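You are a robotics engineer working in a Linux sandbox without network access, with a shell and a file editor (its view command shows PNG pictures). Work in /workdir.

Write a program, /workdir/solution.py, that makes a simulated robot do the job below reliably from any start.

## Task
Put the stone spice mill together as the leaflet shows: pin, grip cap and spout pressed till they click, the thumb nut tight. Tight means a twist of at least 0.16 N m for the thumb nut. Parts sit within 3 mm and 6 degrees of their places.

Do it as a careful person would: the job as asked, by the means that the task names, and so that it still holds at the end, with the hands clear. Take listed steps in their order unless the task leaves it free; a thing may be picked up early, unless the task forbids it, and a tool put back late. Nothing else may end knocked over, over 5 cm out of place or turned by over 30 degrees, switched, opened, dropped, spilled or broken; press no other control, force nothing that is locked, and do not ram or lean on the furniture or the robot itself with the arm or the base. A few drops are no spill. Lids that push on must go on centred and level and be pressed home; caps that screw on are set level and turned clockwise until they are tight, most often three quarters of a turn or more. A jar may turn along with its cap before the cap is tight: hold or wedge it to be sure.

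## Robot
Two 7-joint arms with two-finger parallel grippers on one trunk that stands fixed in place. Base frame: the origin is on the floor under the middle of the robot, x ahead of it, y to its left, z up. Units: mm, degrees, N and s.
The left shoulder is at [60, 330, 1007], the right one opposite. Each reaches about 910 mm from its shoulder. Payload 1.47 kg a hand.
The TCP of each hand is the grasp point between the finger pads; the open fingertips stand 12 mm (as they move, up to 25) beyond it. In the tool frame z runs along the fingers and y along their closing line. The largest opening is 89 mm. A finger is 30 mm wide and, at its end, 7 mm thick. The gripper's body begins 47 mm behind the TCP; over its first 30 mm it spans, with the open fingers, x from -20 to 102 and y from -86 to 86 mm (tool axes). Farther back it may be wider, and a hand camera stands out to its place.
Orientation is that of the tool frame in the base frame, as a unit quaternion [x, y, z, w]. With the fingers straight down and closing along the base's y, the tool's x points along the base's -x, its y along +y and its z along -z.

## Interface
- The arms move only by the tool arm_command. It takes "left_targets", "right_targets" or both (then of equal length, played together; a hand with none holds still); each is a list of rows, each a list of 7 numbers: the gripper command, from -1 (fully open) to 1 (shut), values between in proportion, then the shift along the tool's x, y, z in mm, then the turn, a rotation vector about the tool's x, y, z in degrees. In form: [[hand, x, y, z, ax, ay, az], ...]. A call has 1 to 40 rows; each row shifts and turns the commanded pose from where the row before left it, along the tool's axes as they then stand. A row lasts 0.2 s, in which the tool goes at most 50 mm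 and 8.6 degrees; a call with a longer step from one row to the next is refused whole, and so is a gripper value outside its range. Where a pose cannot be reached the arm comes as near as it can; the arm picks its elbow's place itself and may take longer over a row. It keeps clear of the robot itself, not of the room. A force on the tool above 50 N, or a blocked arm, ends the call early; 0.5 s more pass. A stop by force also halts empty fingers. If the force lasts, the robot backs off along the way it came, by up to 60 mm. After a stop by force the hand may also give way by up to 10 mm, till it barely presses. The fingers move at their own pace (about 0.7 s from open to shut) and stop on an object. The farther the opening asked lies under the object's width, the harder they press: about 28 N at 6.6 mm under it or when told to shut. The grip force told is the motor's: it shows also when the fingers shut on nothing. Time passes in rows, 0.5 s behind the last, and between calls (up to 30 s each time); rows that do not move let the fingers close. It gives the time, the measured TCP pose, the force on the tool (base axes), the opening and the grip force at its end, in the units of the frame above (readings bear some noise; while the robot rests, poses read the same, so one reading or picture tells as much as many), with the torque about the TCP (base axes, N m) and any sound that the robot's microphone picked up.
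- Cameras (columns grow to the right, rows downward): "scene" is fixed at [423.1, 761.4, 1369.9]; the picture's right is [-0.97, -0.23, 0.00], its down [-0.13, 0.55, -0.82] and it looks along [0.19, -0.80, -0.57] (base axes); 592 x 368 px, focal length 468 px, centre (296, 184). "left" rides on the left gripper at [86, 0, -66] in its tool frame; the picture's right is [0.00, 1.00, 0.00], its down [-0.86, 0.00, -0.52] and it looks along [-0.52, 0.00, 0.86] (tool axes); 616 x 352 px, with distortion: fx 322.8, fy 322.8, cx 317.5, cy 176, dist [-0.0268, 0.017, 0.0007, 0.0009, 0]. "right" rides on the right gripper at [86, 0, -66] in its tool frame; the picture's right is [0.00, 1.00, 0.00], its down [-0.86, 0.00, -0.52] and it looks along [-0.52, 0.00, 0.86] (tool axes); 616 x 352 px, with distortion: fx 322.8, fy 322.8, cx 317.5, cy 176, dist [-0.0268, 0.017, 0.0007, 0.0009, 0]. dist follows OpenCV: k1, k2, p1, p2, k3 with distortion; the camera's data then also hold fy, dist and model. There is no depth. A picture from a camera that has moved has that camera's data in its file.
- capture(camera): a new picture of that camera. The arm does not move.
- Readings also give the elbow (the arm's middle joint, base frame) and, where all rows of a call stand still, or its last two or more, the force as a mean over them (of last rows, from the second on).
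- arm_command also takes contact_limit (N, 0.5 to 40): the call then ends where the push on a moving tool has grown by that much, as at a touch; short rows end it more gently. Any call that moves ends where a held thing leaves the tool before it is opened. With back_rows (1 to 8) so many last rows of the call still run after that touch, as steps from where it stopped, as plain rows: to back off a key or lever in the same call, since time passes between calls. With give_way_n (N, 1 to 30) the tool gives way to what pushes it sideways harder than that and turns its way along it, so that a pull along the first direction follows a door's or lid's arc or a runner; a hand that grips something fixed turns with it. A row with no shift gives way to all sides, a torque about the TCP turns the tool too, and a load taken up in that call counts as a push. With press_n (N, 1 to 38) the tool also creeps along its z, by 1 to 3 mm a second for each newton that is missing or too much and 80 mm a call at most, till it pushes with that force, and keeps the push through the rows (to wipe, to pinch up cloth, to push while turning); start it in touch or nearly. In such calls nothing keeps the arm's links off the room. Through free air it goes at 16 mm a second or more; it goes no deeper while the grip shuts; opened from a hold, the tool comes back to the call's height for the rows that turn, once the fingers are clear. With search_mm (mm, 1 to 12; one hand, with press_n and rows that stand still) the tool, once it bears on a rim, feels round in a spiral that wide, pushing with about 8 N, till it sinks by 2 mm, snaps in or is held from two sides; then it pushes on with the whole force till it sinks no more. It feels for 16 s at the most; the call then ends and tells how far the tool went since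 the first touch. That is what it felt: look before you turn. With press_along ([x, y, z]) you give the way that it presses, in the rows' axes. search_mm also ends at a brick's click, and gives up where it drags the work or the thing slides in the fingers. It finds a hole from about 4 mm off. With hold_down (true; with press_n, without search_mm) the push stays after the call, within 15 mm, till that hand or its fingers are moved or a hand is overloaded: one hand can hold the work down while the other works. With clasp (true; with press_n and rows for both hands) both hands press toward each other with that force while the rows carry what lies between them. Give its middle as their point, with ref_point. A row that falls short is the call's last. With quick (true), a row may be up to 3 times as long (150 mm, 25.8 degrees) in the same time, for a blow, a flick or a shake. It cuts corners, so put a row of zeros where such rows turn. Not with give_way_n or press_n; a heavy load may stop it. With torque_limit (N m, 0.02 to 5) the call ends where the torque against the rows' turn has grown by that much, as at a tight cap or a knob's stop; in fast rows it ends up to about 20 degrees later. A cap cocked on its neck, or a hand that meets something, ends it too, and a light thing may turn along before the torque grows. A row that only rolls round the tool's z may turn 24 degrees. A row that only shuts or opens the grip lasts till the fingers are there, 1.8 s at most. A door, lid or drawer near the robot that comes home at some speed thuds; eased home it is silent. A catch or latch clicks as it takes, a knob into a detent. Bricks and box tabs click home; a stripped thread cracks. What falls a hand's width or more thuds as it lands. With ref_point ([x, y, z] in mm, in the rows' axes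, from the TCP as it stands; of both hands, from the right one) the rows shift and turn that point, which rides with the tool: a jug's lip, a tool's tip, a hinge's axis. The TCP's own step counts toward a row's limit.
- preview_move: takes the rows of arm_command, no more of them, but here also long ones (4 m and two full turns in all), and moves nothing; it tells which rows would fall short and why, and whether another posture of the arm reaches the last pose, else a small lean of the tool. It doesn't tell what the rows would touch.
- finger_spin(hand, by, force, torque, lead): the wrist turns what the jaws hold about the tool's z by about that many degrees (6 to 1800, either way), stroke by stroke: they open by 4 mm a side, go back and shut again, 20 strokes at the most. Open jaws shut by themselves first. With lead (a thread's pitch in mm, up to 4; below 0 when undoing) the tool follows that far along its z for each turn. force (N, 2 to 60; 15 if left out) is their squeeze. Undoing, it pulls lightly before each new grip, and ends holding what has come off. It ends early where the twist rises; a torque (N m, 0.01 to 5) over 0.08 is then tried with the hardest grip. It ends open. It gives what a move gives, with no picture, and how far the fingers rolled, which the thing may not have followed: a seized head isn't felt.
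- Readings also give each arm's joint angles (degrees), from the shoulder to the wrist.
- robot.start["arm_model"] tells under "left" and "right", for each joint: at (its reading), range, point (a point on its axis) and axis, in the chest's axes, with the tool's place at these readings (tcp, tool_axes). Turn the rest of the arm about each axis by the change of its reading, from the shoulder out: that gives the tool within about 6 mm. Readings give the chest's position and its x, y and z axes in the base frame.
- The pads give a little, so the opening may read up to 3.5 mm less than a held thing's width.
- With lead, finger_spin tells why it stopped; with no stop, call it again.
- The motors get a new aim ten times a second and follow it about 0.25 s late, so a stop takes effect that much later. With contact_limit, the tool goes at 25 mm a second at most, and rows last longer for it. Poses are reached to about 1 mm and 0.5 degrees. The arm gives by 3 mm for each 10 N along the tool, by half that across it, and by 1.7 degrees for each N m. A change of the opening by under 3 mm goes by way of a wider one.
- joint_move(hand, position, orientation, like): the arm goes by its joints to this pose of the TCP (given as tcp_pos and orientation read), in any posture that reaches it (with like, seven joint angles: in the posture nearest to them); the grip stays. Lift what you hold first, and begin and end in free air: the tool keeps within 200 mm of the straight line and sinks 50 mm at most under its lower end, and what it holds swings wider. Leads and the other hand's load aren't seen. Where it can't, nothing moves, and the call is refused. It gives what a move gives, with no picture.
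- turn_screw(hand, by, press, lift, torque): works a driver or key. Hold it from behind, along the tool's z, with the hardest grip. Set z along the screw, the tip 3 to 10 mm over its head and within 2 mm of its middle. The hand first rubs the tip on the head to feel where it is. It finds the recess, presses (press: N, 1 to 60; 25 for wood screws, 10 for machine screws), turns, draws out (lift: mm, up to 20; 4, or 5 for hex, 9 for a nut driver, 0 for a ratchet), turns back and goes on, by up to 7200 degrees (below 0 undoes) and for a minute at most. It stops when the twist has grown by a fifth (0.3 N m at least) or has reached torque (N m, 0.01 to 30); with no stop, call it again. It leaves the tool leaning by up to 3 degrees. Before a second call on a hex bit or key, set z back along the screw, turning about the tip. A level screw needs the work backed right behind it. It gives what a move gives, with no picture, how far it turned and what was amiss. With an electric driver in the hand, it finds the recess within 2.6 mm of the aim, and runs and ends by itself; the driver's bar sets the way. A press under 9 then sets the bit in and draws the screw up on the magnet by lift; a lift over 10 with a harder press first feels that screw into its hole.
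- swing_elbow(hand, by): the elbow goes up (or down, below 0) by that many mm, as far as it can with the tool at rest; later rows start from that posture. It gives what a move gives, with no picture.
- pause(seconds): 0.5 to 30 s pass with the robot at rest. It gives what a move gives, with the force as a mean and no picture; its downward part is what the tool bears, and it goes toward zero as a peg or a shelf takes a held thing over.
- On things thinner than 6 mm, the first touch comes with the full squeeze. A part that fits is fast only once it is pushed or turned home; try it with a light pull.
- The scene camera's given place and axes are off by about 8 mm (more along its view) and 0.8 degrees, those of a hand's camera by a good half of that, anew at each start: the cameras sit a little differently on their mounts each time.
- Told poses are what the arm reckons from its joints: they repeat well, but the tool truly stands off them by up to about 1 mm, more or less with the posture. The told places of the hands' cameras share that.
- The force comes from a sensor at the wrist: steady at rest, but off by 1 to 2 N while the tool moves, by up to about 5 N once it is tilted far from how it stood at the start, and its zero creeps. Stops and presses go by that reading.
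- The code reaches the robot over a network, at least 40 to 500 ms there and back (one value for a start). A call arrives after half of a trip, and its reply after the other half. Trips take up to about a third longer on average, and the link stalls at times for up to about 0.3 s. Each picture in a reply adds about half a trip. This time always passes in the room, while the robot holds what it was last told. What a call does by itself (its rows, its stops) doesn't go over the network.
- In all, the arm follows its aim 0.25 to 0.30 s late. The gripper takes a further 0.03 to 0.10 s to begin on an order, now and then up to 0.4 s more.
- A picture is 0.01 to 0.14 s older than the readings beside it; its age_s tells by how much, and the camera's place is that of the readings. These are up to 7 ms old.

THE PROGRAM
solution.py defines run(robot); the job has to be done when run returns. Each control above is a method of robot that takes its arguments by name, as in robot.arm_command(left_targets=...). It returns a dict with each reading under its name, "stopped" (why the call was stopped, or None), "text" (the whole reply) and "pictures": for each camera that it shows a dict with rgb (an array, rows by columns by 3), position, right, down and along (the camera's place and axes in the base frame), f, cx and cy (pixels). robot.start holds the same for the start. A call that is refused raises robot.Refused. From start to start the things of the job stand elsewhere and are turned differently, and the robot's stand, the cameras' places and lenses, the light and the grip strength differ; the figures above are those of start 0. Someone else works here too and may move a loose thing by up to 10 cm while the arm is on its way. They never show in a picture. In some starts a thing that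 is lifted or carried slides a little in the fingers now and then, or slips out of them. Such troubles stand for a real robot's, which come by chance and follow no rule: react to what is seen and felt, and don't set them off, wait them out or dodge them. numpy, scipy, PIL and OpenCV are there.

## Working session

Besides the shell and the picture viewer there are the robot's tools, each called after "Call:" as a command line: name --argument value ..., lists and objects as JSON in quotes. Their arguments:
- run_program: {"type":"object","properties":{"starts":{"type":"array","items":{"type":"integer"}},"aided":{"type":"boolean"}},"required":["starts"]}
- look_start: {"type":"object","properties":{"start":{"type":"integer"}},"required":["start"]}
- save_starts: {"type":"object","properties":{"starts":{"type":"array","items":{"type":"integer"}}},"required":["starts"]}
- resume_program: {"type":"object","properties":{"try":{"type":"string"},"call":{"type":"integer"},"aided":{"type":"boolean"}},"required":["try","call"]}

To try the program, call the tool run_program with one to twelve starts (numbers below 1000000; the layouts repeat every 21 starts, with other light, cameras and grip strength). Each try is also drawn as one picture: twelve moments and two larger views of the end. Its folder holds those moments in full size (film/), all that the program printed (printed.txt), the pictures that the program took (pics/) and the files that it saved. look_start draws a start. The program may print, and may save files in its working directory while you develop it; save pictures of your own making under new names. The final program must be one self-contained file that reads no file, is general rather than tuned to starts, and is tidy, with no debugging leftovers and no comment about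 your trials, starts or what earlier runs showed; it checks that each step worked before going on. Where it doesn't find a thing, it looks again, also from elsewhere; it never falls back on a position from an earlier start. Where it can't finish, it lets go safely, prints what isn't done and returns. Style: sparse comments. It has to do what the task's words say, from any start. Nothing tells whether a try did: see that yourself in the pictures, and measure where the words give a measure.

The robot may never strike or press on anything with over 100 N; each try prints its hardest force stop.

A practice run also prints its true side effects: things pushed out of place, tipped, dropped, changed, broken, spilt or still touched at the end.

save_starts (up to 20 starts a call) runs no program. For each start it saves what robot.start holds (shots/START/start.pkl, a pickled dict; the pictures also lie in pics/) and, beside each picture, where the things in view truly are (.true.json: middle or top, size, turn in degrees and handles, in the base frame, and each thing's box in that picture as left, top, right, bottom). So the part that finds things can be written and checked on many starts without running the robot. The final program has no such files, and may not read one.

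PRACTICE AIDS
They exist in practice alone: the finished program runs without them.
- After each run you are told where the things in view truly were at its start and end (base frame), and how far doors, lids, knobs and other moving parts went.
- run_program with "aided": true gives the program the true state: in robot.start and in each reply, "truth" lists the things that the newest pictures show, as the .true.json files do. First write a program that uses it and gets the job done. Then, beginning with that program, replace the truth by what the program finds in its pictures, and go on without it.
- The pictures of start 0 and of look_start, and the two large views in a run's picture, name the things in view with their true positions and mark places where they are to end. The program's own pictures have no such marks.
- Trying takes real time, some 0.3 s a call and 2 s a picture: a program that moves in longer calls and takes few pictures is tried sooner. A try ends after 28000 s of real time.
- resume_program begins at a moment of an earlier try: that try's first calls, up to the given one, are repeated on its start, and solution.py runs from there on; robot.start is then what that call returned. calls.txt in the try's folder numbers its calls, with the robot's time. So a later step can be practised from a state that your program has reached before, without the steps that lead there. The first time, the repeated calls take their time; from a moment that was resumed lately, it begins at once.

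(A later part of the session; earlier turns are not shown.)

```bash
cd /workdir/dev; cat 10_geom.py 20_sight.py
```

```text
"""Assembles the stone spice mill in the order of its leaflet."""
import re
from collections import Counter, namedtuple
from contextlib import suppress
from functools import cached_property, lru_cache
from itertools import combinations, product
from operator import itemgetter

import cv2
import numpy as np
from scipy.spatial.transform import Rotation

UP, LEVEL = np.array([0.0, 0.0, 1.0]), np.array([1.0, 1.0, 0.0])
FULL_OPEN = 89.0
EASY_SPAN, FULL_SPAN = 638.0, 645.0
STILL = [0.0] * 6
first = itemgetter(0)

# Solids are upright prisms: x, y, half length, half width, corner radius (below 0: a thin ring), top.
# Each thing's origin is the middle of its foot; the mill's is on its pivot, x toward the spout.
SOLIDS = {
    "base": [(35, 0, 125, 90, 0, 17.5), (0, 0, 0, 0, 86, 82), (0, 0, 0, 0, -84.2, 100), (0, 0, 0, 0, 62, 104), (118, 0, 0, 0, 31, 22.5)],
    "rest": [(0, 0, 95, 20, 0, 6), (-75, 0, 20, 20, 0, 26), (-5, 0, 6, 20, 0, 13), (60, 0, 6, 20, 0, 13)],
    "pin": [(0, 0, 0, 0, 5, 76)],
    "spacer": [(0, 0, 0, 0, 10, 16)],
    "stone": [(0, 0, 0, 0, 60, 26.5), (0, -45, 0, 0, 4, 97)],
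    "bar": [(0, 0, 30, 7.3, 0, 20)],
    "steel": [(0, 0, 0, 0, 13, 4)],
    "nut": [(0, 0, 0, 0, 13.5, 19)],
    "leather": [(0, 0, 0, 0, 13, 5)],
    "grip": [(0, 0, 0, 0, 11, 55)],
    "cap": [(0, 0, 0, 0, 11, 19)],
    "cup": [(0, 0, 0, 0, 26, 36)],
    "sieve": [(0, 0, 0, 0, 28, 21)],
    "spout": [(0, 0, 24.5, 19, 0, 18)],
    "leaflet": [(0, 12.5 * k, 210, 8, 0, 22 * k + 14) for k in range(13)],
}

# The leaflet's steps: what a part goes on, its place there, and how far it goes down to that place.
SEATS = {
    "pin": ("base", (0, 0, 82), 22), "spacer": ("base", (0, 0, 104), 54), "stone": ("base", (0, 0, 104), 54),
    "bar": ("base", (0, 0, 120), 38), "steel": ("base", (0, 0, 140), 18), "nut": ("base", (0, 0, 152), 6),
    "leather": ("stone", (0, -45, 26.4), 71), "grip": ("stone", (0, -45, 31.2), 66), "cap": ("stone", (0, -45, 87), 10),
    "cup": ("base", (118, 0, 18), 5), "sieve": ("cup", (0, 0, 29.2), 7), "spout": ("base", (90, 0, 82), 18),
}
ON_REST = {"pin": (-75, 0, 5), "steel": (-5, 0, 13), "leather": (60, 0, 13)}
KEYED = {"base": 360, "rest": 360, "stone": 360, "bar": 180, "spout": 360}
TITLES = {
    "pin": "pivot pin", "spacer": "brass spacer", "stone": "top stone", "bar": "drive bar", "steel": "steel washer",
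    "nut": "thumb nut", "leather": "leather washer", "grip": "mill grip", "cap": "grip cap", "cup": "flour cup",
    "sieve": "flour sieve", "spout": "flour spout", "base": "mill", "rest": "parts rest", "leaflet": "leaflet",
}

# Ways to hold a part: its width, the place of the fingertips on it, the headings allowed, and a penalty.
ANY, LENGTHWISE = None, (0, 180)
HOLDS = {
    "pin": [(10, (0, 0, 31), ANY, 0), (10, (0, 0, 45), ANY, 3)],
    "spacer": [(19.5, (0, 0, 3.5), ANY, 0), (19.5, (0, 0, 9), ANY, 8)],
    "stone": [(8, (0, -45, z), (off, off + 180), abs(off) / 5 + (z > 40)) for z in (38, 55) for off in (0, 8, -8, 15, -15)],
    "bar": [(14.5, (0, 0, 13), LENGTHWISE, 0), (60, (0, 0, 13), (90, 270), 4)],
    "steel": [(26, (0, 0, -2.5), ANY, 0), (26, (0, 0, 1.2), ANY, 8)],
    "nut": [(27, (0, 0, 5), ANY, 0), (27, (0, 0, 10), ANY, 8)],
    "leather": [(26, (0, 0, -2.5), ANY, 0), (26, (0, 0, 1.2), ANY, 8)],
    "grip": [(22, (0, 0, 22), ANY, 0), (22, (0, 0, 42), ANY, 3)],
    "cap": [(22, (0, 0, 3.5), ANY, 0), (22, (0, 0, 8), ANY, 8)],
    "cup": [(52, (0, 0, 14), ANY, 0), (52, (0, 0, 22), ANY, 1), (52, (0, 0, 28), ANY, 4)],
    "sieve": [(56, (0, 0, 8), ANY, 0), (56, (0, 0, 13), ANY, 2)],
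    "spout": [(38, (x, 0, z), LENGTHWISE, (x - 8) / 4 + (z > 4)) for x in (8, 13, 18, 22) for z in (4, 9)],
}


def unit(v):
    v = np.asarray(v, float)
    return v / np.linalg.norm(v, axis=-1, keepdims=True)


def wrap(angle, period=360):
    return (angle + period / 2) % period - period / 2


def spin(degrees):
    c, s = np.cos(np.radians(degrees)), np.sin(np.radians(degrees))
    return np.array([[c, -s, 0], [s, c, 0], [0, 0, 1]])


def turn(vector):
    return cv2.Rodrigues(np.radians(np.asarray(vector, float)))[0]


def turn_of(matrix):
    return Rotation.from_matrix(matrix).as_rotvec(degrees=True)


def attitude(heading, lean):
    """Fingers down, leaning toward the heading, with the camera ahead of them."""
    c, s = np.cos(np.radians(lean)), np.sin(np.radians(lean))
    return spin(heading) @ np.array([[c, 0, s], [0, -1, 0], [s, 0, -c]])


class Frame:
    def __init__(self, p=(0, 0, 0), R=np.eye(3)):
        self.p, self.R = np.array(p, float), R

    def __matmul__(self, other):
        if isinstance(other, Frame):
            return Frame(self.R @ other.p + self.p, self.R @ other.R)
        return np.asarray(other, float) @ self.R.T + self.p

    def __add__(self, shift):
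        return Frame(self.p + shift, self.R)

    def __sub__(self, shift):
        return Frame(self.p - shift, self.R)

    @property
    def inverse(self):
        return Frame(-self.R.T @ self.p, self.R.T)

    @property
    def yaw(self):
        return np.degrees(np.arctan2(self.R[1, 0], self.R[0, 0]))

    @property
    def heading(self):
        return np.degrees(np.arctan2(self.R[0, 1], -self.R[1, 1]))

    @property
    def tilt(self):
        return float(np.degrees(np.arccos(np.clip(self.R[2, 2], -1, 1))))


def fingertip(width):
    return np.sqrt(54.7 ** 2 - (width / 2 - 9.5) ** 2) - 30


def hand_boxes(width):
    """One half of the hand in tool axes: x, y and z ranges, the room it needs, a sampling step."""
    y, tip = width / 2, fingertip(width)
    return [
        (-15.5, 15.5, y, y + 6.5, tip - 38.5, tip, 0, 4),
        (-8, 8, y + 6.5, y + 13, tip - 42, tip - 6, 0.5, 6),
        (-14, 14, y + 2, y + 19, -48, tip - 38, 1.5, 7),
        (-8, 8, y + 17, y + 34, -70, tip - 48, 2, 8),
        (-8, 8, y + 32, y + 50, -80, tip - 57, 2, 9),
        (-28, 28, 0, 53, -80, -44, 3, 8),
        (-37, 37, 0, 53, -190, -80, 6, 16),
        (-58, -30, 0, 25, -117, -80, 4, 9),
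        (74, 110, 0, 14, -98, -62, 5, 10),
    ]


@lru_cache(maxsize=None)
def hand_balls(width):
    balls = []
    for *ranges, room, step in hand_boxes(width):
        lo, hi = np.array(ranges[0::2]), np.array(ranges[1::2])
        axes = [np.linspace(a, b, int(np.ceil((b - a) / step)) + 1) for a, b in zip(lo, hi)]
        grid = np.stack(np.meshgrid(*axes), -1).reshape(-1, 3)
        grid = grid[(np.isclose(grid, lo) | np.isclose(grid, hi)).any(1)]
        if room == 0:
            grid[(abs(grid[:, 0]) > 15) & (grid[:, 2] > hi[2] - 1)] *= [0.93, 1, (hi[2] - 1.1) / hi[2]]
        balls += [np.c_[grid * [1, side, 1], np.full(len(grid), room)] for side in (1, -1)]
    return np.vstack(balls)


@lru_cache(maxsize=None)
def part_balls(name):
    rings = []
    for x, y, hx, hy, r, top in SOLIDS[name]:
        a = np.radians(np.arange(5, 360, 10 if r > 20 else 30))
        px, py = x + np.sign(np.cos(a)) * hx + r * np.cos(a), y + np.sign(np.sin(a)) * hy + r * np.sin(a)
        rings += [np.c_[px, py, np.full(len(a), z), np.full(len(a), 5)] for z in (-8, top)]
    return np.vstack(rings)


def wrist_of(tool, shoulder):
    """The wrist's middle, the point where it meets the tool's axis, and its joint's axis."""
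    z = tool.R[:, 2]
    foot = tool.p - 247 * z
    out = unit((foot - shoulder) * LEVEL) + 0.3 * UP
    out = unit(out - z * (out @ z))
    return foot - 76 * out, foot, np.cross(z, out)


def arm_balls(tool, shoulder):
    wrist, foot, across = wrist_of(tool, shoulder)
    back = unit(shoulder - wrist)
    z = tool.R[:, 2]
    return np.array([[*(foot + 40 * z), 48], [*foot, 52], [*wrist, 72], [*(wrist + 50 * across), 66],
                     [*(wrist - 50 * across), 66], [*(wrist + 80 * back), 62], [*(wrist + 160 * back), 55]])


class World:
    """The things on the table, by name, and how far a hand stays from them."""

    def __init__(self, table_z):
        self.table_z = table_z
        self.things, self.carriers, self.last_seen = {}, {}, {}
        self.corners = None

    def inset(self, points):
        """How far places lie inside the table's edge."""
        sides = (self.corners - np.roll(self.corners, 1, 0))[:2]
        offsets = (np.asarray(points)[..., :2] - self.corners.mean(0)) @ unit(sides).T
        return (np.linalg.norm(sides, axis=1) / 2 - np.abs(offsets)).min(-1)

    def riders(self, name):
        return [rider for part, carrier in self.carriers.items() if carrier == name for rider in (part, *self.riders(part))]

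    def put(self, name, at):
        """Gives a thing a new frame; what sits on it moves along."""
        change = at @ self.things.get(name, at).inverse
        self.things.update({rider: change @ self.things[rider] for rider in self.riders(name)})
        self.things[name] = at

    def take(self, name):
        self.carriers.pop(name, None)
        self.last_seen[name] = self.things.pop(name).p

    def seat(self, name):
        carrier, place, _ = SEATS[name]
        if carrier not in self.things:
            return None
        at = self.things[carrier] @ Frame(place)
        if name == "bar" and "stone" in self.things:
            stone = self.things["stone"]
            return Frame(at.p + np.clip(stone.p - at.p, -0.4, 0.4) * LEVEL, stone.R)
        return at

    def solids_of(self, name):
        """A thing's prisms: x, y, yaw, half length, half width, corner radius, top."""
        at = self.things[name]
        if at.tilt > 6 and name not in ("leaflet", "stone"):
            points = at @ SHAPES[name].points
            (x, y), (length, width), yaw = cv2.minAreaRect(points[:, :2].astype(np.float32))
            return [(x, y, np.radians(yaw), length / 2, width / 2, 1, points[:, 2].max() + 1)]
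        at = Frame(at.p, spin(at.yaw)) if name == "leaflet" else at
        return [(*(at @ [x, y, top / 2])[:2], np.radians(at.yaw), hx, hy, r, (at @ [x, y, top])[2])
                for x, y, hx, hy, r, top in SOLIDS[name]]

    def solids(self, skip=()):
        return np.array([solid for name in self.things if name not in skip for solid in self.solids_of(name)], float).reshape(-1, 7)

    def side_gap(self, point, solids):
        return min((outside(point[None], solid)[0] for solid in solids), default=np.inf)

    def gap(self, balls, solids):
        floor = balls[:, 2] - balls[:, 3]
        least = floor.min() - self.table_z
        solids = solids[solids[:, 6] + 25 > floor.min()]
        if not len(solids):
            return least
        balls = balls[floor < solids[:, 6].max() + 25]
        middle = (balls[:, :2].max(0) + balls[:, :2].min(0)) / 2
        span = (np.hypot(*(balls[:, :2] - middle).T) + balls[:, 3]).max() + 25
        near = np.hypot(*(solids[:, :2] - middle).T) < span + np.hypot(solids[:, 3], solids[:, 4]) + abs(solids[:, 5])
        for solid in solids[near]:
            side, over = outside(balls, solid), balls[:, 2] - solid[6]
            apart = np.where((side > 0) & (over > 0), np.hypot(side, over), np.maximum(side, over))
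            least = min(least, (apart - balls[:, 3]).min())
        return least

    def overhang(self, balls):
        """How deep a hand dips beyond the table's edge, where things stand that are not known."""
        beyond = balls[:, 3] - self.inset(balls)
        return max(0, (np.minimum(1.5 * (beyond - 35), 135) - (balls[:, 2] - balls[:, 3] - self.table_z)).max())


def outside(points, solid):
    """The level distance of points from a prism's side."""
    x, y, yaw, hx, hy, r, _ = solid
    dx, dy, c, s = points[:, 0] - x, points[:, 1] - y, np.cos(yaw), np.sin(yaw)
    u, v = np.abs(c * dx + s * dy) - hx, np.abs(c * dy - s * dx) - hy
    apart = np.hypot(np.maximum(u, 0), np.maximum(v, 0)) + np.minimum(np.maximum(u, v), 0) - abs(r)
    return apart if r >= 0 else abs(apart) - 1.8


def carried(frame, balls):
    return np.c_[frame @ balls[:, :3], balls[:, 3]]


def grasp_at(point, width, heading, lean, shallow=False):
    """The tool's pose whose pads cover the upright line through a point, and reach down to that point."""
    R = attitude(heading, lean)
    corner = R @ [-12, 0, fingertip(width) - 3.5] - 3.5 * UP
    ahead = np.interp(lean, [0, 5, 10, 20, 45], [12, 3, 1.5, 1, 1] if shallow else [12, 11, 7, 4, 2])
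    if lean < 0:
        corner, ahead = corner + 24 * R[:, 0], -np.interp(-lean, [0, 5, 10, 20, 45], [12, 11, 7, 4, 2])
    return Frame(point - ahead * spin(heading)[:, 0] - corner, R)


def centred(hold, planned, point):
    """A part's frame in the tool once the pads have squared it and pushed it to their middle."""
    R = turn(np.degrees(np.cross(hold.R @ planned.R[1], [0, 1, 0]))) @ hold.R
    return Frame((hold @ point) * [1, 0, 1] - R @ point, R)


class Shape:
    """A solid of turned profiles (x, y, [(r, z), ...]) and boxes, less the cuts."""

    def __init__(self, *pieces, cuts=(), step=1.5):
        self.pieces = [(piece, self.raster(piece, -1), True) for piece in pieces]
        self.pieces += [(piece, self.raster(piece, 1), False) for piece in cuts]
        points, tangents, bodies, self.walls = [], [], [], []
        for piece, _, solid in self.pieces:
            if len(piece) == 3:
                x, y, profile = piece
                for r, z in profile:
                    a = np.linspace(0, 2 * np.pi, int(np.clip(2 * np.pi * r / step, 16, 140)) if r else 0, endpoint=False)
                    points.append(np.c_[x + r * np.cos(a), y + r * np.sin(a), np.full(len(a), z)])
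                    tangents.append(np.c_[-np.sin(a), np.cos(a), 0 * a])
                bodies.append(np.vstack(points[-len(profile):]))
                self.walls += [(x, y, *a, *b) for a, b in zip(profile, profile[1:])
                               if solid and a[0] and b[1] - a[1] > max(2.5, 2 * abs(b[0] - a[0]))]
                continue
            corners = np.array(list(product(*zip(piece[0::2], piece[1::2]))), float)
            bodies.append(np.vstack([stations(a, b, 20) for a, b in combinations(corners, 2)] + [corners]))
            for a, b in combinations(corners, 2):
                if np.count_nonzero(a != b) == 1:
                    along = stations(a, b, step)
                    points.append(along)
                    tangents.append(np.tile(unit(b - a), (len(along), 1)))
        points, tangents = np.vstack(points), np.vstack(tangents)
        around = np.array(list(product((-1, 1), repeat=3))) * 0.75
        filled = self.inside(points[:, None] + around).sum(1)
        crease = (filled > 0) & (filled < 8) & (filled != 4) | (filled == 0) & self.inside(points[:, None] + 2 * around).any(1)
        self.points, self.tangents, self.step = points[crease], tangents[crease], step
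        self.low, self.high = self.points.min(0), self.points.max(0)
        self.middle = (self.low + self.high) / 2
        self.bodies = [body for body, (_, _, solid) in zip(bodies, self.pieces) if solid]

    @staticmethod
    def raster(piece, grow):
        if len(piece) != 3:
            return np.reshape(piece, (3, 2)) + 0.2 * grow * np.array([-1, 1])
        outline = np.round((np.array(piece[2]) + [0, 5]) * 8).astype(np.int32)
        grid = cv2.fillPoly(np.zeros(outline.max(0)[::-1] + 8, np.uint8), [outline], 1)
        return (cv2.dilate if grow > 0 else cv2.erode)(grid, np.ones((5, 5), np.uint8)) > 0

    def inside(self, points):
        x, y, z = np.moveaxis(points, -1, 0)
        result = np.zeros(x.shape, bool)
        for piece, grid, solid in self.pieces:
            if len(piece) == 3:
                r = np.minimum(np.hypot(x - piece[0], y - piece[1]) * 8 + 0.5, grid.shape[1] - 1)
                hit = grid[np.clip(z * 8 + 40.5, 0, len(grid) - 1).astype(int), r.astype(int)]
            else:
                hit = ((points > grid[:, 0]) & (points < grid[:, 1])).all(-1)
            result = result | hit if solid else result & ~hit
        return result

    def hides(self, points, eye):
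        rays = unit(eye - points) + 1e-9
        bounds = (np.array([self.low, self.high])[:, None] - points) / rays
        enter, leave = np.maximum(bounds.min(0).max(1), 0.7), bounds.max(0).min(1)
        hidden = leave > enter
        if hidden.any():
            enter, leave = enter[hidden], leave[hidden]
            count = int(np.clip((leave - enter).max() / 1.2, 4, 90))
            t = enter[:, None] + (leave - enter)[:, None] * np.linspace(0, 1, count) ** 1.3
            hidden[hidden] = self.inside(points[hidden, None] + t[..., None] * rays[hidden, None]).any(1)
        return hidden

    def edges(self, eye):
        """The creases and outlines that show from the eye: points and their directions."""
        points, tangents = [self.points], [self.tangents]
        for x, y, r0, z0, r1, z1 in self.walls:
            away = np.hypot(eye[0] - x, eye[1] - y)
            radius = r0 + (r1 - r0) * (eye[2] - z0) / (z1 - z0)
            if away > 1.2 * abs(radius):
                for side in (1, -1):
                    a = np.arctan2(eye[1] - y, eye[0] - x) + side * np.arccos(radius / away)
                    ends = np.array([[x + r * np.cos(a), y + r * np.sin(a), z] for r, z in ((r0, z0), (r1, z1))])
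                    points.append(stations(*ends, self.step))
                    tangents.append(np.tile(unit(ends[1] - ends[0]), (len(points[-1]), 1)))
        points, tangents = np.vstack(points), np.vstack(tangents)
        shown = ~self.hides(points, eye)
        return points[shown], tangents[shown]


def stations(a, b, step):
    count = int(np.clip(np.linalg.norm(b - a) / step, 2, 50))
    return a + (b - a) * (np.arange(count)[:, None] + 0.5) / count


def tube(inner, outer, top, foot=0, x=0, y=0):
    return x, y, [(inner, foot), (outer, foot), (outer, top), (inner, top)]


@lru_cache(maxsize=None)
def finger_shape(width):
    boxes = [(x0, x1, y0, y1, z0, z1) for x0, x1, y0, y1, z0, z1, *_ in hand_boxes(width)[:4]]
    boxes = [(x0 - 1, x1 + 1, *sorted((side * (y0 - 0.8), side * (y1 + 1.5))), z0, z1 + 0.5)
             for x0, x1, y0, y1, z0, z1 in boxes for side in (1, -1)]
    return Shape(*boxes, step=10)


class View:
    """A picture of a hand's camera, with the pose that the hand had."""

    def __init__(self, picture, hand):
        self.hand, self.tool, self.width = hand, hand.tool, hand.width
        self.screens = [(finger_shape(round(self.width)), self.tool)]
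        self.focal = np.array([picture["f"], picture.get("fy", picture["f"])], float)
        self.centre = np.array([picture["cx"], picture["cy"]], float)
        self.dist = np.array(picture.get("dist", np.zeros(5)), float)
        self.rgb = np.ascontiguousarray(picture["rgb"][..., :3], np.float32)
        self.size, self.tones, self.last_taken = np.array(self.rgb.shape[1::-1]), {}, (None, None)

    @property
    def eye(self):
        return self.tool @ self.hand.mount

    def bend(self, flat):
        k1, k2, p1, p2, k3 = self.dist
        x, y = flat[..., 0], flat[..., 1]
        rr = np.minimum(x * x + y * y, 3)
        gain = 1 + rr * (k1 + rr * (k2 + rr * k3)) + 2 * p1 * y + 2 * p2 * x
        return np.stack([x * gain + p2 * rr, y * gain + p1 * rr], -1)

    def project(self, points, eye=None):
        seen = (eye or self.eye).inverse @ points
        return self.bend(seen[..., :2] / np.maximum(seen[..., 2:], 1)) * self.focal + self.centre

    def ground(self, pixels, z):
        """Where the rays of these pixels meet a level plane."""
        flat = target = (np.asarray(pixels, float) - self.centre) / self.focal
        for _ in range(4):
            flat = flat + target - self.bend(flat)
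        eye = self.eye
        rays = np.concatenate([flat, np.ones_like(flat[..., :1])], -1) @ eye.R.T
        return eye.p + rays * (z - eye.p[2]) / np.minimum(rays[..., 2:], -0.05)

    def within(self, pixels, margin=3):
        return ((pixels > margin) & (pixels < self.size - 1 - margin)).all(-1)

    def sample(self, image, pixels):
        flat = pixels.astype(np.float32).reshape(len(pixels), -1, 2)
        values = cv2.remap(image, flat, None, cv2.INTER_LINEAR, borderMode=cv2.BORDER_REPLICATE)
        return values.reshape(pixels.shape[:-1] + image.shape[2:])

    def clear(self, points, screens=()):
        shown = self.within(self.project(points))
        for shape, at in [*self.screens, *screens]:
            back = at.inverse
            shown[shown] = ~shape.hides(back @ points[shown], back @ self.eye.p)
        return shown

    def trace(self, at, points, tangents):
        """Pixels of edge points, and the unit normals of the edges there."""
        pixels = self.project(at @ points)
        along = unit(self.project(at @ (points + 0.3 * tangents)) - pixels + 1e-9)
        return pixels, along[:, ::-1] * [1, -1]

    def outline(self, shape, at, screens=()):
        points, tangents = shape.edges(at.inverse @ self.eye.p)
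        steep = np.abs(np.sum(tangents * unit(at.inverse @ self.eye.p - points), 1))
        shown = self.clear(at @ points, screens) & (steep < 0.97)
        return points[shown], tangents[shown]

    def snap(self, pixels, normals, reach):
        """The nearest strong colour step across each edge point, and how clear it is (0 to 1)."""
        offsets = np.arange(-reach - 1.5, reach + 1.6, 0.5)
        across = pixels[:, None] + offsets[:, None] * normals[:, None]
        beside = normals[:, None, ::-1] * [1, -1]
        colours = sum(self.sample(self.rgb, across + k * beside) for k in (-1.2, 0, 1.2)) / 3
        step = np.linalg.norm(colours[:, 4:] - colours[:, :-4], axis=-1)
        offsets, mid = offsets[3:-3], step[:, 1:-1]
        peaks = (mid >= step[:, :-2]) & (mid > step[:, 2:])
        best = (peaks * mid * np.exp(-(offsets / (reach + 0.5)) ** 2)).argmax(1)
        rows = np.arange(len(best))
        a, b, c = (step[rows, best + k] for k in range(3))
        found = offsets[best] + 0.25 * np.clip((a - c) / np.minimum(a - 2 * b + c, -1e-6), -1, 1)
        contrast = b / (colours[rows, best + 3].mean(-1) + 25)
        return pixels + found[:, None] * normals, peaks[rows, best] * np.clip(contrast / 0.3 - 0.2, 0, 1)

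    @cached_property
    def grain(self):
        """Per pixel, how sharp an edge is there, as a vector at twice its normal's angle."""
        soft = np.log(cv2.GaussianBlur(self.rgb, (0, 0), 0.7) + 25)
        gx, gy = (cv2.Sobel(soft, cv2.CV_32F, *d, scale=1 / 8) for d in ((1, 0), (0, 1)))
        xx, yy, xy = (gx * gx).sum(-1), (gy * gy).sum(-1), (gx * gy).sum(-1)
        level = 0.4 * (xx + yy) + cv2.GaussianBlur(xx + yy, (0, 0), 2) + 0.035 ** 2
        return np.dstack([xx - yy, 2 * xy]) / level[..., None]

    def slide(self, pixels, normals, reach):
        """How well the edges lie on the picture's for each shift up to the reach, in pixels."""
        span, total = 2 * reach + 1, np.zeros((2 * reach + 1,) * 2, np.float32)
        corners = np.round(pixels).astype(int) - reach
        low = corners.min(0)
        along, across = np.moveaxis(window(self.grain, low, corners.max(0) + span), -1, 0).copy()
        for (u, v), (x, y) in zip(corners - low, normals.tolist()):
            total += (x * x - y * y) * along[v:v + span, u:u + span] + 2 * x * y * across[v:v + span, u:u + span]
        return total / len(pixels)

    def tone(self, name):
        """Per pixel, how much the colour is that of the named thing (0 to 1)."""
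        low, high, dull, vivid = key = TONES[name]
        if key not in self.tones:
            red, green = np.moveaxis(self.tint - self.hand.table_tint, -1, 0)
            hue, chroma = np.degrees(np.arctan2(green, red)), np.hypot(red, green)
            fit = np.minimum(np.minimum(hue - low, high - hue) / 5, np.minimum(chroma - dull, vivid - chroma) / 0.06)
            glint = (key == BRASS) * (self.rgb.min(-1) > 190) * (red + green > 0.12)
            self.tones[key] = (np.clip(np.maximum(fit + 0.5, glint), 0, 1) * ~self.fingers).astype(np.float32)
        return self.tones[key]

    @cached_property
    def tint(self):
        return -np.diff(np.log(cv2.GaussianBlur(self.rgb, (0, 0), 0.8) + 8), axis=-1)

    @cached_property
    def fingers(self):
        boxes = [np.array(list(product(*zip(b[0:6:2], b[1:6:2])))) for b in hand_boxes(self.width)[:4]]
        return self.cover([self.tool @ (box * [1, side, 1]) for box in boxes for side in (1, -1)], 2)

    def taken(self, screens):
        """The pixels that these placed shapes take up."""
        key = tuple(screens)
        if self.last_taken[0] != key:
            self.last_taken = key, self.cover([at @ body for shape, at in screens for body in shape.bodies])
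        return self.last_taken[1]

    def cover(self, bodies, grow=0):
        """The pixels that these convex bodies, each a set of points, take up."""
        mask, back = np.zeros(self.size[::-1], np.uint8), self.eye.inverse
        for points in bodies:
            points = points[(back @ points)[:, 2] > 15]
            if len(points) > 2:
                cv2.fillConvexPoly(mask, cv2.convexHull(np.round(8 * self.project(points)).astype(np.int32)), 1, shift=3)
        return swell(mask, grow)


def window(image, low, high):
    """A part of an image, filled with zeros beyond its border."""
    part = np.zeros((*(high - low)[::-1], *image.shape[2:]), np.float32)
    a, b = np.maximum(low, 0), np.minimum(high, image.shape[1::-1])
    if (b > a).all():
        part[a[1] - low[1]:b[1] - low[1], a[0] - low[0]:b[0] - low[0]] = image[a[1]:b[1], a[0]:b[0]]
    return part


def swell(mask, by):
    disc = cv2.getStructuringElement(cv2.MORPH_ELLIPSE, (2 * abs(by) + 1,) * 2)
    return (cv2.dilate if by > 0 else cv2.erode)(mask.astype(np.uint8), disc) > 0


def moved(at, change, pivot=None):
    pivot = pivot or Frame(at.p)
    return pivot @ Frame(change[:3], turn(change[3:])) @ pivot.inverse @ at


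def solve(residuals, spreads):
    """The change that best explains the residuals (pixels); spreads tell how far each value may stray."""
    spreads = np.array(spreads, float)
    free, change = np.flatnonzero(spreads), np.zeros(len(spreads))
    base, weights = residuals(change)
    slopes = np.stack([(residuals(0.01 * np.eye(len(change))[k])[0] - base) / 0.01 for k in free], 1)
    for scale in (2, 1, 0.6, 0.5):
        trust = weights / (1 + ((base + slopes @ change[free]) / scale) ** 2) ** 2 / 2
        normal = slopes.T @ (slopes * trust[:, None]) + np.diag(spreads[free] ** -2)
        change[free] = -np.linalg.solve(normal, slopes.T @ (base * trust))
    return change
```

```bash
cd /workdir/dev; cat 22_shapes.py 24_scene.py
```

```text
TRAY = [(0, 0, [(0, 80), (85.8, 80), (85.8, 100), (82.6, 100), (82.6, 82), (0, 82)]),
        (0, 0, [(5.4, 82), (61.8, 82), (61.8, 101.6), (59.5, 103.6), (5.4, 103.6)])]
SHAPES = {
    "tray": Shape(*TRAY, step=5),
    "base": Shape(*TRAY, (-89.7, 159.6, -89.6, 89.6, 0, 16.5), tube(0, 60, 80, 16.5), tube(27.2, 30.4, 22.5, 16.5, 118),
                  tube(0, 2.2, 91, 82, 75.7, 9), tube(0, 2.2, 91, 82, 75.7, -9),
                  cuts=[(79.5, 90, -21, 21, 82, 110)], step=3),
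    "leaflet": Shape((-210, 210, 0, 305, -2, 0), step=8),
    "rest": Shape((-95, 95, -20, 20, 0, 6), (-95, -55, -20, 20, 0, 26), (-11, 1, -20, 20, 0, 13), (54, 66, -20, 20, 0, 13),
                  cuts=[tube(0, 5.5, 26, 5, -75)], step=3),
    "pin": Shape((0, 0, [(0, 0), (5, 0), (5, 62), (4, 62), (4, 75.5), (0, 76)])),
    "spacer": Shape(tube(5.9, 9.7, 15.7)),
    "stone": Shape((0, 0, [(19.9, 0), (59.8, 0), (59.8, 24), (58, 26.4), (19.9, 26.4)]), tube(0, 3.9, 96.5, 26, 0, -45),
                   cuts=[(-31.5, 31.5, -7.8, 7.8, 16, 30)], step=2),
    "bar": Shape((-29.9, 29.9, -7.2, 7.2, 0, 19.8), cuts=[tube(0, 5.5, 19.8)]),
    "steel": Shape(tube(6.2, 12.9, 3.7)),
    "nut": Shape((0, 0, [(4, 0), (9, 0), (9, 6.5), (13.4, 6.5), (13.4, 16.8), (0, 19), (0, 12), (4, 12)])),
    "leather": Shape(tube(4.8, 12.9, 4.7)),
    "grip": Shape((0, 0, [(5.6, 0), (10, 0), (10.9, 2), (10.9, 53), (10, 55), (5.6, 55)])),
    "cap": Shape((0, 0, [(4.3, 0), (10.8, 0), (10.9, 13.5), (6, 18.7), (0, 18.7), (0, 12), (4.3, 12)])),
    "cup": Shape((0, 0, [(0, 0), (25.7, 0), (25.9, 35.8), (23.8, 35.8), (23.8, 2.8), (0, 2.8)]), step=2),
    "sieve": Shape((0, 0, [(0, 0), (23, 0), (23, 6.6), (27.8, 6.6), (27.8, 20.7), (25.1, 20.7), (25.1, 8.8), (19.5, 8.8),
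                           (19.5, 3.2), (0, 3.2)]), step=2),
    "spout": Shape((-24.5, 24.5, -19, 19, 0, 2.7), (-24.5, 24.5, 15.7, 19, 0, 18), (-24.5, 24.5, -19, -15.7, 0, 18),
                   cuts=[tube(0, 3.2, 2.7, 0, -15.7, 9), tube(0, 3.2, 2.7, 0, -15.7, -9)]),
}

# Colours as they differ from the table's: ranges of hue and of chroma.
BRASS, WOOD, GREY = (59, 120, 0.25, 9), (45, 59, 0.36, 9), (10, 70, 0.12, 0.37)
TONES = {
    "tray": BRASS, "base": BRASS, "leaflet": GREY, "rest": WOOD, "pin": GREY, "spacer": BRASS, "stone": GREY, "bar": WOOD,
    "steel": GREY, "nut": BRASS, "leather": (13, 32, 0.5, 9), "grip": WOOD, "cap": (-15, 17, 0.5, 9), "cup": GREY,
    "sieve": BRASS, "spout": BRASS, "table": (-999, 999, -1, 0.11),
}
FILLS = {"tray": 0.35, "base": 0.15, "leaflet": 0.5, "pin": 0.4, "spacer": 0.5, "steel": 0.45, "leather": 0.6, "cup": 0.45, "sieve": 0.5}

# How a dropped part can lie: the turn that tips it, and the angle after which it looks the same.
ON_SIDE, UPSIDE_DOWN = (0, 90, 0), (180, 0, 0)
FLIPPABLE = ("spacer", "bar", "steel", "leather", "grip")
FALLS = {
    "pin": [(ON_SIDE, 360)], "spacer": [(ON_SIDE, 180)], "grip": [(ON_SIDE, 180)], "bar": [((90, 0, 0), 180)],
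    "spout": [(tip, 360) for tip in ((90, 0, 0), (-90, 0, 0), ON_SIDE, (0, -90, 0), UPSIDE_DOWN)],
    **{name: [(ON_SIDE, 360), (UPSIDE_DOWN, 1)] for name in ("nut", "cap", "cup", "sieve")},
}


def keyhole(radius=19.8, half_width=7.55, half_length=30.75, height=25.9):
    """The outline of the stone's eye and slot: points, and normals that point into the stone."""
    gap = np.arcsin(half_width / radius) + 0.06
    half = [(radius * np.cos(a), radius * np.sin(a), np.cos(a), np.sin(a)) for a in np.linspace(gap, np.pi - gap, 22)]
    half += [(side * x, half_width, 0, 1) for side in (1, -1) for x in np.arange(19.5, half_length - 0.5, 0.7)]
    half += [(half_length, y, 1, 0) for y in np.arange(1 - half_width, half_width - 0.5, 1.2)]
    both = np.vstack([half, np.negative(half)])
    return np.insert(both[:, :2], 2, height, 1), np.insert(both[:, 2:], 2, 0, 1)


# Straight stretches of a finger's outline, from its pad's face and its tip.
FINGER_LINES = [
    ((15.6, 2, -1.4), (15.6, 6, -1.4)), ((15.76, 6.95, -5), (15.76, 6.95, -14)), ((7.7, 13.92, -10), (7.7, 13.92, -24)),
    ((-10, 0, -0.6), (10, 0, -0.6)), ((-14.8, 0.06, -5), (-14.8, 0.06, -22)),
]
MOUNT = Frame([86, 0, -66], turn([0, -31.1, 0]) @ spin(90))


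def matches(views, name, at, reach, screens):
    """For each view: the thing's visible edge points, their normals, where the picture has them, and how clearly."""
    found = []
    for view in views:
        points, tangents = view.outline(SHAPES[name], at, screens)
        if len(points) > 5:
            pixels, normals = view.trace(at, points, tangents)
            found.append((view, points, normals, *view.snap(pixels, normals, reach)))
    return found


def misfit(found, at, mount=None):
    errors = [np.sum((view.project(at @ points, mount and view.tool @ mount) - pixels) * normals, 1)
              for view, points, normals, pixels, _ in found]
    return np.concatenate(errors), np.concatenate([clear * np.where(points[:, 2] == 0, 0.35, 1) for _, points, _, _, clear in found])


def refine(views, name, at, spreads, screens=(), pivot=None):
    for reach in (3, 2, 1.5):
        found = matches(views, name, at, reach, screens)
        if found:
            at = moved(at, solve(lambda change: misfit(found, moved(at, change, pivot)), spreads), pivot)
    return at


def judge(views, name, at, screens=(), wary=False):
    """How surely the pictures show the thing there (0 to 1), and the share of it that they can show.

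    Where it is wary, the thing has to show in two views, and to stand out from the things that are known.
    """
    total = weight = best = 0
    for view, points, normals, pixels, clear in matches(views, name, at, 2, screens):
        error = np.sum((view.project(at @ points) - pixels) * normals, 1)
        edges = np.mean(np.minimum(2 * clear, 1) * np.exp(-(error / 1.1) ** 2))
        share = min(1, len(points) / min(300, len(SHAPES[name].edges(at.inverse @ view.eye.p)[0])))
        body = view.cover([at @ b for b in SHAPES[name].bodies])
        free = ~view.taken(screens)
        inner, outer = swell(body, -1) & ~view.fingers, swell(body, 5) & ~swell(body, 2) & ~view.fingers & (free | wary)
        novel = (inner & free).sum() / (inner.sum() + 1)
        if novel > 0.3:
            inner &= free
        tone = view.tone(name)
        colour = min(1, tone[inner].sum() / (inner.sum() + 1) / FILLS.get(name, 0.7)) * (1 - tone[outer].sum() / (outer.sum() + 5))
        total += share ** 2 * edges * colour * (1 - 0.3 * wary * (1 - novel))
        weight, best = weight + share ** 2, max(best, share)
    return total / max(weight + 0.05, wary * min(len(views), 2)), best


def scan(view, name, at, reach, screens=(), tone=None):
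    """The best fit of the thing shifted level by up to the reach in pixels: its score and its frame."""
    shape = SHAPES[name]
    points, tangents = view.outline(shape, at, screens) if tone is None else shape.edges(at.inverse @ view.eye.p)
    if len(points) < 8:
        return 0, at
    every = len(points) // 90 + 1
    score = view.slide(*view.trace(at, points[::every], tangents[::every]), reach)
    if tone is not None:
        bodies = [view.project(at @ body) for body in shape.bodies]
        low, high = np.floor(np.vstack(bodies).min(0)).astype(int) - 6, np.ceil(np.vstack(bodies).max(0)).astype(int) + 7
        if (high - low).max() > 700:
            return 0, at
        mask = np.zeros((high - low)[::-1], np.uint8)
        for body in bodies:
            cv2.fillConvexPoly(mask, cv2.convexHull(np.round(body - low).astype(np.int32)), 1)
        area = window(tone, low - reach, high + reach)
        inner, outer = (cv2.matchTemplate(area, (m / m.sum()).astype(np.float32), cv2.TM_CCORR)
                        for m in (mask, swell(mask, 5) & ~swell(mask, 2)))
        score = (np.maximum(score, 0) + 0.1) * np.minimum(1, inner / FILLS.get(name, 0.7)) * (1 - outer)
    shift = np.array(np.unravel_index(score.argmax(), score.shape))[::-1] - reach
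    middle = np.mean(at @ points, 0)
    return score.max(), at + (view.ground(view.project(middle) + shift, middle[2]) - middle)


def twist(views, name, at, screens):
    """The thing turned about its axis to fit what tells its ends apart."""
    def score(frame):
        total = 0
        for view in views:
            points, tangents = view.outline(SHAPES[name], frame, screens)
            telling = points[:, 2] > (30 if name == "stone" else 0)
            if telling.any():
                total += (view.slide(*view.trace(frame, points[telling], tangents[telling]), 1).max() - 0.15) * telling.sum()
        return total

    if name == "stone":
        at, _ = max((fit_stone(view, at, 3, 90, screens) for view in views), key=itemgetter(1))
    return max((at, at @ Frame(R=spin(180))), key=score)


def settle(views, name, at, screens):
    """Fits of a thing that leans on something, near a rough one, each with how sure it is."""
    shape, fits = SHAPES[name], []
    view = max(views, key=lambda view: judge([view], name, at, screens, True)[0])
    tips = [np.eye(3)] + [turn(tilt * spin(a)[0]) for tilt in (16, 32, 48) for a in range(0, 360, 30)]
    turns = [tip @ at.R @ turn(side) for tip in tips for side in ((0, 0, 0), UPSIDE_DOWN)[:2 - (name in FLIPPABLE)]]
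    rough = [scan(view, name, Frame(at @ shape.middle - R @ shape.middle, R), 12, tone=view.tone(name)) for R in turns]
    for _, guess in sorted(rough, key=lambda fit: -fit[0])[:8]:
        outlines = [(other, other.outline(shape, guess, screens)) for other in views if other is not view]
        ray = unit(view.eye.p - guess @ shape.middle)
        guess = max((guess + far * ray for far in range(-24, 25, 2)), key=lambda frame: sum(
            other.slide(*other.trace(frame, points[::3], tangents[::3]), 1).max() for other, (points, tangents) in outlines if len(points)))
        guess = refine(views, name, guess, [3] * 6, screens, Frame(guess @ shape.middle))
        fits.append((judge(views, name, guess, screens, True)[0], guess))
    return fits


def thread_end(views, at):
    """A lying pin, shifted and turned end for end so that its shank is smooth and its thread mottled."""
    heights, roughness = np.arange(-30, 106.5), 0
    for view in views:
        points = at @ [[0, 0, z] for z in heights] + np.arange(-2.5, 2.6)[:, None, None] * unit(np.cross(at.R[:, 2], UP))
        shade = np.log(view.sample(view.rgb, view.project(points)) + 25)
        steps = np.linalg.norm(np.gradient(shade, axis=1), axis=-1).mean(0)
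        roughness = roughness + np.minimum(steps, 0.2) * view.clear(points[2])
    fits = []
    for profile, end in ((roughness, at), (roughness[::-1], at @ Frame([0, 0, 76], turn(UPSIDE_DOWN)))):
        for shift in range(-20, 21):
            part = profile[shift + 28:]
            score = part[1:4].mean() + part[63:66].mean() + 2 * part[66:78].mean() - 4 * part[6:61].mean()
            fits.append((score, end @ Frame([0, 0, shift])))
    return max(fits, key=first)[1]


def plumb(view, name, at, heights, screens):
    """The thing moved up or down to where it fits the picture best, and how sure that is."""
    _, height = max((scan(view, name, at + h * UP, 1, screens)[0] - abs(h) / 300, h) for h in heights)
    found = refine([view], name, at + height * UP, [0.1, 0.1, 2, 0, 0, name in KEYED], screens)
    return found, judge([view], name, found, screens)[0]


def fit_stone(view, at, within, swing, screens):
    """The stone's frame from the dark keyhole in its speckled top, and how sure that is."""
    points, normals = keyhole()
    screens = [*screens, (SHAPES["stone"], at)]
    shown = view.clear(at @ (points + 2 * normals + 1.1 * UP), screens) & view.clear(at @ (points - 2 * normals + 3 * UP), screens)
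    if shown.sum() < 20:
        return at, 0
    points, normals, shade = points[shown], normals[shown], np.log(view.rgb.sum(-1) + 40)
    best, spans = np.zeros(3), np.array([within, within, swing])
    for step, gap in ((1.5, 1.8), (0.6, 1), (0.25, 0.7), (0.1, 0.6)):
        steps = step * np.array([1, 1, 2])
        grid = best + steps * list(product(*(range(-n, n + 1) for n in np.ceil(spans / steps).astype(int))))
        turns, shifts = np.array([spin(-angle) for angle in grid[:, 2]]), (grid * LEVEL)[:, None]
        soft = cv2.GaussianBlur(shade, (0, 0), 0.6 * gap * view.focal[0] / np.linalg.norm(view.eye.p - at.p))
        outer, inner = (view.sample(soft, view.project(at @ ((points + side * normals) @ turns + shifts))) for side in (gap, -gap))
        score = np.clip(outer - inner, -0.5, 0.5).mean(1)
        best, spans = grid[score.argmax()], 1.2 * steps
    return at @ Frame(best * LEVEL, spin(best[2])), 1.6 * score.max()


def seeds_of(mask, cell):
    """Pixels spread over a mask, one for each of its patches that is about a cell wide."""
    v, u = np.nonzero(swell(swell(mask, -1), 1))
    pixels, seeds = np.c_[u, v].astype(float), []
    while len(pixels):
        middle = pixels[0]
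        for _ in range(2):
            middle = pixels[np.abs(pixels - middle).max(1) <= cell].mean(0)
        near = np.abs(pixels - middle).max(1) <= cell
        if near.sum() > 12:
            seeds.append(middle)
        near[0] = True
        pixels = pixels[~near]
    return seeds


def postures(name, fallen):
    """The ways in which a part can come to rest."""
    if not fallen:
        return [spin(yaw) for yaw in range(0, 1 if name == "stone" else KEYED.get(name, 1), 10)]
    return [spin(yaw) @ turn(tip) for tip, period in FALLS.get(name, ()) for yaw in range(0, period, 12)]


def posed(name, R, middle, floor):
    shape = SHAPES[name]
    return Frame([*(middle - R @ shape.middle)[:2], floor - (shape.points @ R[2]).min() * (R[2, 2] < 0.999)], R)


def distinct(name, fits):
    """The surest fit for each place, the surest first."""
    kept, middle = [], SHAPES[name].middle
    for sure, at in sorted(fits, key=lambda fit: -fit[0]):
        if all(np.linalg.norm((at @ middle - other @ middle)[:2]) > 20 for _, other in kept):
            kept.append((sure, at))
    return kept


class Scene(World):
    """Finds the things in the pictures of the hands' cameras."""

    def screens(self, *skip):
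        return [(SHAPES[name], at) for name, at in self.things.items() if name not in skip]

    def spreads(self, name, at, height=0):
        return [3, 3, height, 0, 0, 3 if name in KEYED or at.tilt > 6 else 0]

    def track(self, view, name, at, within=8, swing=0, height=0):
        """The thing's frame as the picture shows it near the expected one, and how sure that is."""
        screens = self.screens(name)
        if name == "stone":
            return fit_stone(view, at, within, swing, screens)
        reach = int(within * view.focal[0] / np.linalg.norm(at @ SHAPES[name].middle - view.eye.p)) + 1
        tries = [moved(at, [0, 0, 0, 0, 0, angle]) for angle in np.arange(-swing, swing + 1, 3)]
        _, found = max((scan(view, name, guess, reach, screens) for guess in tries), key=first)
        found = refine([view], name, found, self.spreads(name, at, height), screens)
        return found, judge([view], name, found, screens)[0]

    def support(self, name, place_at):
        """The highest top under a thing, and whose it is; place_at gives the thing's place at a height."""
        return max(((solid[6], other) for other in self.things if other not in (name, "leaflet") for solid in self.solids_of(other)
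                    if outside(place_at(solid[6])[None], solid)[0] < 0), default=(self.table_z, None))

    def candidates(self, views, name, turns, screens, floor=None, near=None, wary=False):
        """Places where the thing may be, the surest first: free on a floor, or else on top of other things."""
        shape, rough = SHAPES[name], []
        size = np.linalg.norm(shape.high - shape.low) / 2
        for view in views:
            tone = view.tone(name) * ~swell(view.taken(screens), 1) if floor else view.tone(name)
            cell = int(np.clip(0.8 * size * view.focal[0] / (view.eye.p[2] - self.table_z), 14, 70))
            for seed in seeds_of(tone > 0.5, cell):
                level = floor or self.support(name, lambda z: view.ground(seed, z + shape.middle[2]))[0]
                middle = view.ground(seed, level + shape.middle[2])
                if near is not None and np.linalg.norm((middle - near)[:2]) > size + 50:
                    continue
                if np.linalg.norm(middle - view.eye.p) < (750 if floor else 450) and (self.corners is None or self.inset(middle) > -15):
                    rough.append(max((scan(view, name, posed(name, R, middle, level), cell + 4, tone=tone) for R in turns), key=first))
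        fits = []
        for score, at in sorted(rough, key=lambda fit: -fit[0])[:10 if floor else 25]:
            if score > 0.08 and not any(np.linalg.norm(at.p - other.p) < 3 and np.allclose(at.R, other.R, atol=0.15) for _, other in fits):
                at = refine(views, name, at, self.spreads(name, at), screens)
                fits.append((judge(views, name, at, screens, wary)[0], at))
        return sorted(fits, key=lambda fit: -fit[0])

    def overlaps(self, name, at):
        """Whether a thing in that frame would be partly inside another, or inside the table."""
        shape = SHAPES[name]
        points = at @ (shape.middle + 0.7 * (shape.points - shape.middle))
        sunk = (at @ shape.points)[:, 2].min() < self.table_z - 4
        return sunk or any(other.inside(place.inverse @ points).mean() > 0.06 for other, place in self.screens(name))

    def locate(self, views, name, fallen=False, near=None):
        """Where a loose thing may be, and how sure that is; one that has fallen can be anywhere, any way up."""
        screens, fits = self.screens(name), []
        homes = [self.things["rest"] @ Frame(ON_REST[name])] if name in ON_REST and "rest" in self.things else []
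        if not fallen:
            fits += [(0.5, home) for home in homes]
        elif name in SEATS and (seat := self.seat(name)) and np.linalg.norm((seat.p - self.last_seen.get(name, 0))[:2]) < 50:
            homes.append(seat)
        for home, view in product(homes, views):
            at = refine(views, name, self.track(view, name, home)[0], self.spreads(name, home), screens)
            if np.linalg.norm(home.p - at.p) < 6:
                sure, lined = judge(views, name, at, screens)[0], np.median([scan(other, name, at, 1, screens)[0] for other in views])
                fits.append((min(1.2 * sure, 2 * lined) if fallen else 0.4 + sure, at))
        turns = postures(name, False) + postures(name, True) * fallen
        for floor in (self.table_z, None)[:1 + fallen]:
            if max((sure for sure, at in fits if not self.overlaps(name, at)), default=0) < 0.5:
                fits += self.candidates(views, name, turns, screens, floor, near, fallen)
        if near is not None and name in SEATS and name != "stone" and max(map(first, fits), default=0) < 0.62:
            fits += [(sure - 0.06, at) for _, rough in distinct(name, fits)[:3] for sure, at in settle(views, name, rough, screens)]
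        return distinct(name, [(sure, at) for sure, at in fits if not self.overlaps(name, at)])

    def note(self, views, name, at):
        """Enters a thing that was found, the plainest way up that it can be described."""
        if name in FLIPPABLE and at.tilt > 90:
            at = at @ Frame([0, 0, SHAPES[name].high[2]], turn(UPSIDE_DOWN))
        if at.tilt < 6:
            at = Frame(at.p, spin(at.yaw))
            if KEYED.get(name) == 360:
                at = twist(views, name, at, self.screens(name))
        elif name == "pin":
            at = thread_end(views, at)
        self.put(name, at)
        self.carriers[name] = self.support(name, lambda z: at.p)[1] if at.tilt < 6 and at.p[2] > self.table_z + 3 else None

    def find(self, views, name, least=0.28):
        for sure, at in self.locate(views, name)[:1]:
            LOG("find", name, round(sure, 2), at.p.round(1), POSE(name, at))
            if sure > least:
                self.note(views, name, at)

    def find_mill(self, views):
        """The mill's frame and how sure that is; until the table is known, at any height."""
        known, best, screens = "base" in self.things, (0, None), self.screens("base", *self.riders("base"))
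        for rise, view in product([0] if known else [0, -15, 15, -30, 30, -45, 45, -60, 60], views):
            for _, at in self.candidates([view], "tray", [np.eye(3)], screens, self.table_z + rise)[:1]:
                at = refine([view], "tray", at, [3, 3, 0 if known else 8, 0, 0, 0], screens)
                _, at = max((scan(view, "base", Frame(at.p, spin(yaw)), 2) for yaw in range(0, 360, 3)), key=first)
                at = refine(views, "base", at, [2, 2, 0 if known else 3, 0, 0, 2], screens)
                best = max(best, (judge(views, "base", at, screens)[0], at), key=first)
            if best[0] > 0.45:
                break
        return best

    def find_table(self, views):
        """The table's corners: the rectangle round all that has its colour and hangs together with the mill."""
        centre, offsets = self.things["base"].p, np.arange(-700, 701, 4.0)
        grid = np.stack(np.meshgrid(centre[0] + offsets, centre[1] + offsets, self.table_z), -1)[:, :, 0]
        votes = np.zeros(grid.shape[:2])
        for view in views:
            pixels = view.project(grid)
            votes += view.sample(view.tone("table"), pixels) * view.within(pixels)
        near = np.linalg.norm(grid - centre, axis=-1) < 170
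        _, labels = cv2.connectedComponents((swell(swell(votes > 0.7, -2), 2) | near).astype(np.uint8))
        mine = (labels == labels[near][0]) & (votes > 0.7)
        self.corners = cv2.boxPoints(cv2.minAreaRect(grid[mine][:, :2].astype(np.float32))).astype(float)

    def find_leaflet(self, views):
        """The leaflet leans at a far edge of the table: its frame, from where its paper meets the table's colour."""
        rim = np.array([(x, 0, 0, 0, -1, 0) for x in range(-200, 201, 20)]
                       + [(210 * side, y, 0, side, 0, 0) for y in range(10, 160, 20) for side in (1, -1)], float)
        offsets = np.array(list(product(range(-150, 151, 6), range(-330, -60, 6), [1.5])))
        best = -np.inf, None
        for a, b in zip(self.corners, np.roll(self.corners, 1, 0)):
            back = unit((a + b) / 2 - self.corners.mean(0))
            if back @ unit(self.corners.mean(0)) < 0.4:
                continue
            for angle in (-4, 0, 4):
                edge = Frame([*(a + b) / 2, self.table_z], spin(np.degrees(np.arctan2(back[1], back[0])) - 90 + angle))
                places, R, score = edge @ offsets, edge.R @ turn([60, 0, 0]), 0
                for view, side in product(views, (1, -1)):
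                    pixels = view.project(places[:, None] + (rim[:, :3] + 5 * side * rim[:, 3:]) @ R.T)
                    score = score + side * (view.sample(view.tone("table"), pixels) * view.within(pixels)).sum(1)
                best = max(best, (score.max(), Frame(places[score.argmax()], R)), key=first)
        return best[0] / len(rim), refine(views, "leaflet", best[1], [3, 3, 0, 0, 0, 1], self.screens())


def finger_edges(view):
    lines = FINGER_LINES if view.width > 20 else FINGER_LINES[:3]
    points = np.vstack([stations(np.array(a), np.array(b), 1.2) for a, b in lines]) + [0, view.width / 2, fingertip(view.width)]
    tangents = np.vstack([np.tile(unit(np.subtract(b, a)), (len(stations(np.array(a), np.array(b), 1.2)), 1)) for a, b in lines])
    points, tangents = (np.vstack([half, half * [1, -1, 1]]) for half in (points, tangents))
    pixels, normals = view.trace(view.tool, points, tangents)
    shown = view.within(pixels)
    return points[shown], pixels[shown], normals[shown]


def calibrate(hand, finger_views, mill_views=(), mill=None):
    """Fits the camera's mount to the fingers' outlines, and also to the mill once that is found."""
    if mill is None:
        fits = []
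        for depth in np.arange(-27, 27.1, 1.5):
            hand.mount = MOUNT @ Frame([0, 0, depth])
            score = sum(view.slide(*finger_edges(view)[1:], 45) for view in finger_views)
            fits.append((score.max(), depth, *np.unravel_index(score.argmax(), score.shape)))
        _, depth, row, column = max(fits)
        scale = ((MOUNT.inverse @ [8, 0, 15])[2] - depth) / finger_views[0].focal[0]
        hand.mount = MOUNT @ Frame([(45 - column) * scale, (45 - row) * scale, depth])
    for reach in (5, 3, 2, 2) if mill is None else (4, 3, 2, 2):
        found = matches(mill_views, "base", mill, reach, ())
        fingers = [(view, points, normals, *view.snap(pixels, normals, reach))
                   for view in finger_views for points, pixels, normals in [finger_edges(view)]]

        def residuals(change):
            mount = hand.mount @ Frame(change[:3], turn(change[3:6]))
            parts = [misfit([match], match[0].tool, mount) for match in fingers]
            if found:
                errors, weights = misfit(found, moved(mill, change[6:]), mount)
                parts.append((errors, 0.3 * weights))
            return [np.concatenate(column) for column in zip(*parts)]

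        change = solve(residuals, [9, 9, 9, 0.3, 0.3, 0.3] + ([3, 3, 3, 0, 0, 2] if found else [0] * 6))
        hand.mount = hand.mount @ Frame(change[:3], turn(change[3:6]))
        mill = mill and moved(mill, change[6:])
    return mill


def table_tint(views, table_z):
    """The table's colour in this camera: the bluest that covers much of the ground ahead."""
    grid = np.stack(np.meshgrid(np.arange(400, 950, 6.0), np.arange(-350, 350, 6.0), table_z), -1).reshape(-1, 3)
    tints = []
    for view in views:
        pixels = view.project(grid)
        u, v = pixels[view.within(pixels)].astype(int).T
        tints.append(view.tint[v, u][view.rgb[v, u, 1] > 60])
    tints = np.vstack(tints)
    warmth = tints.sum(1)
    return np.median(tints[warmth < np.percentile(warmth, 4) + 0.16], 0)
```

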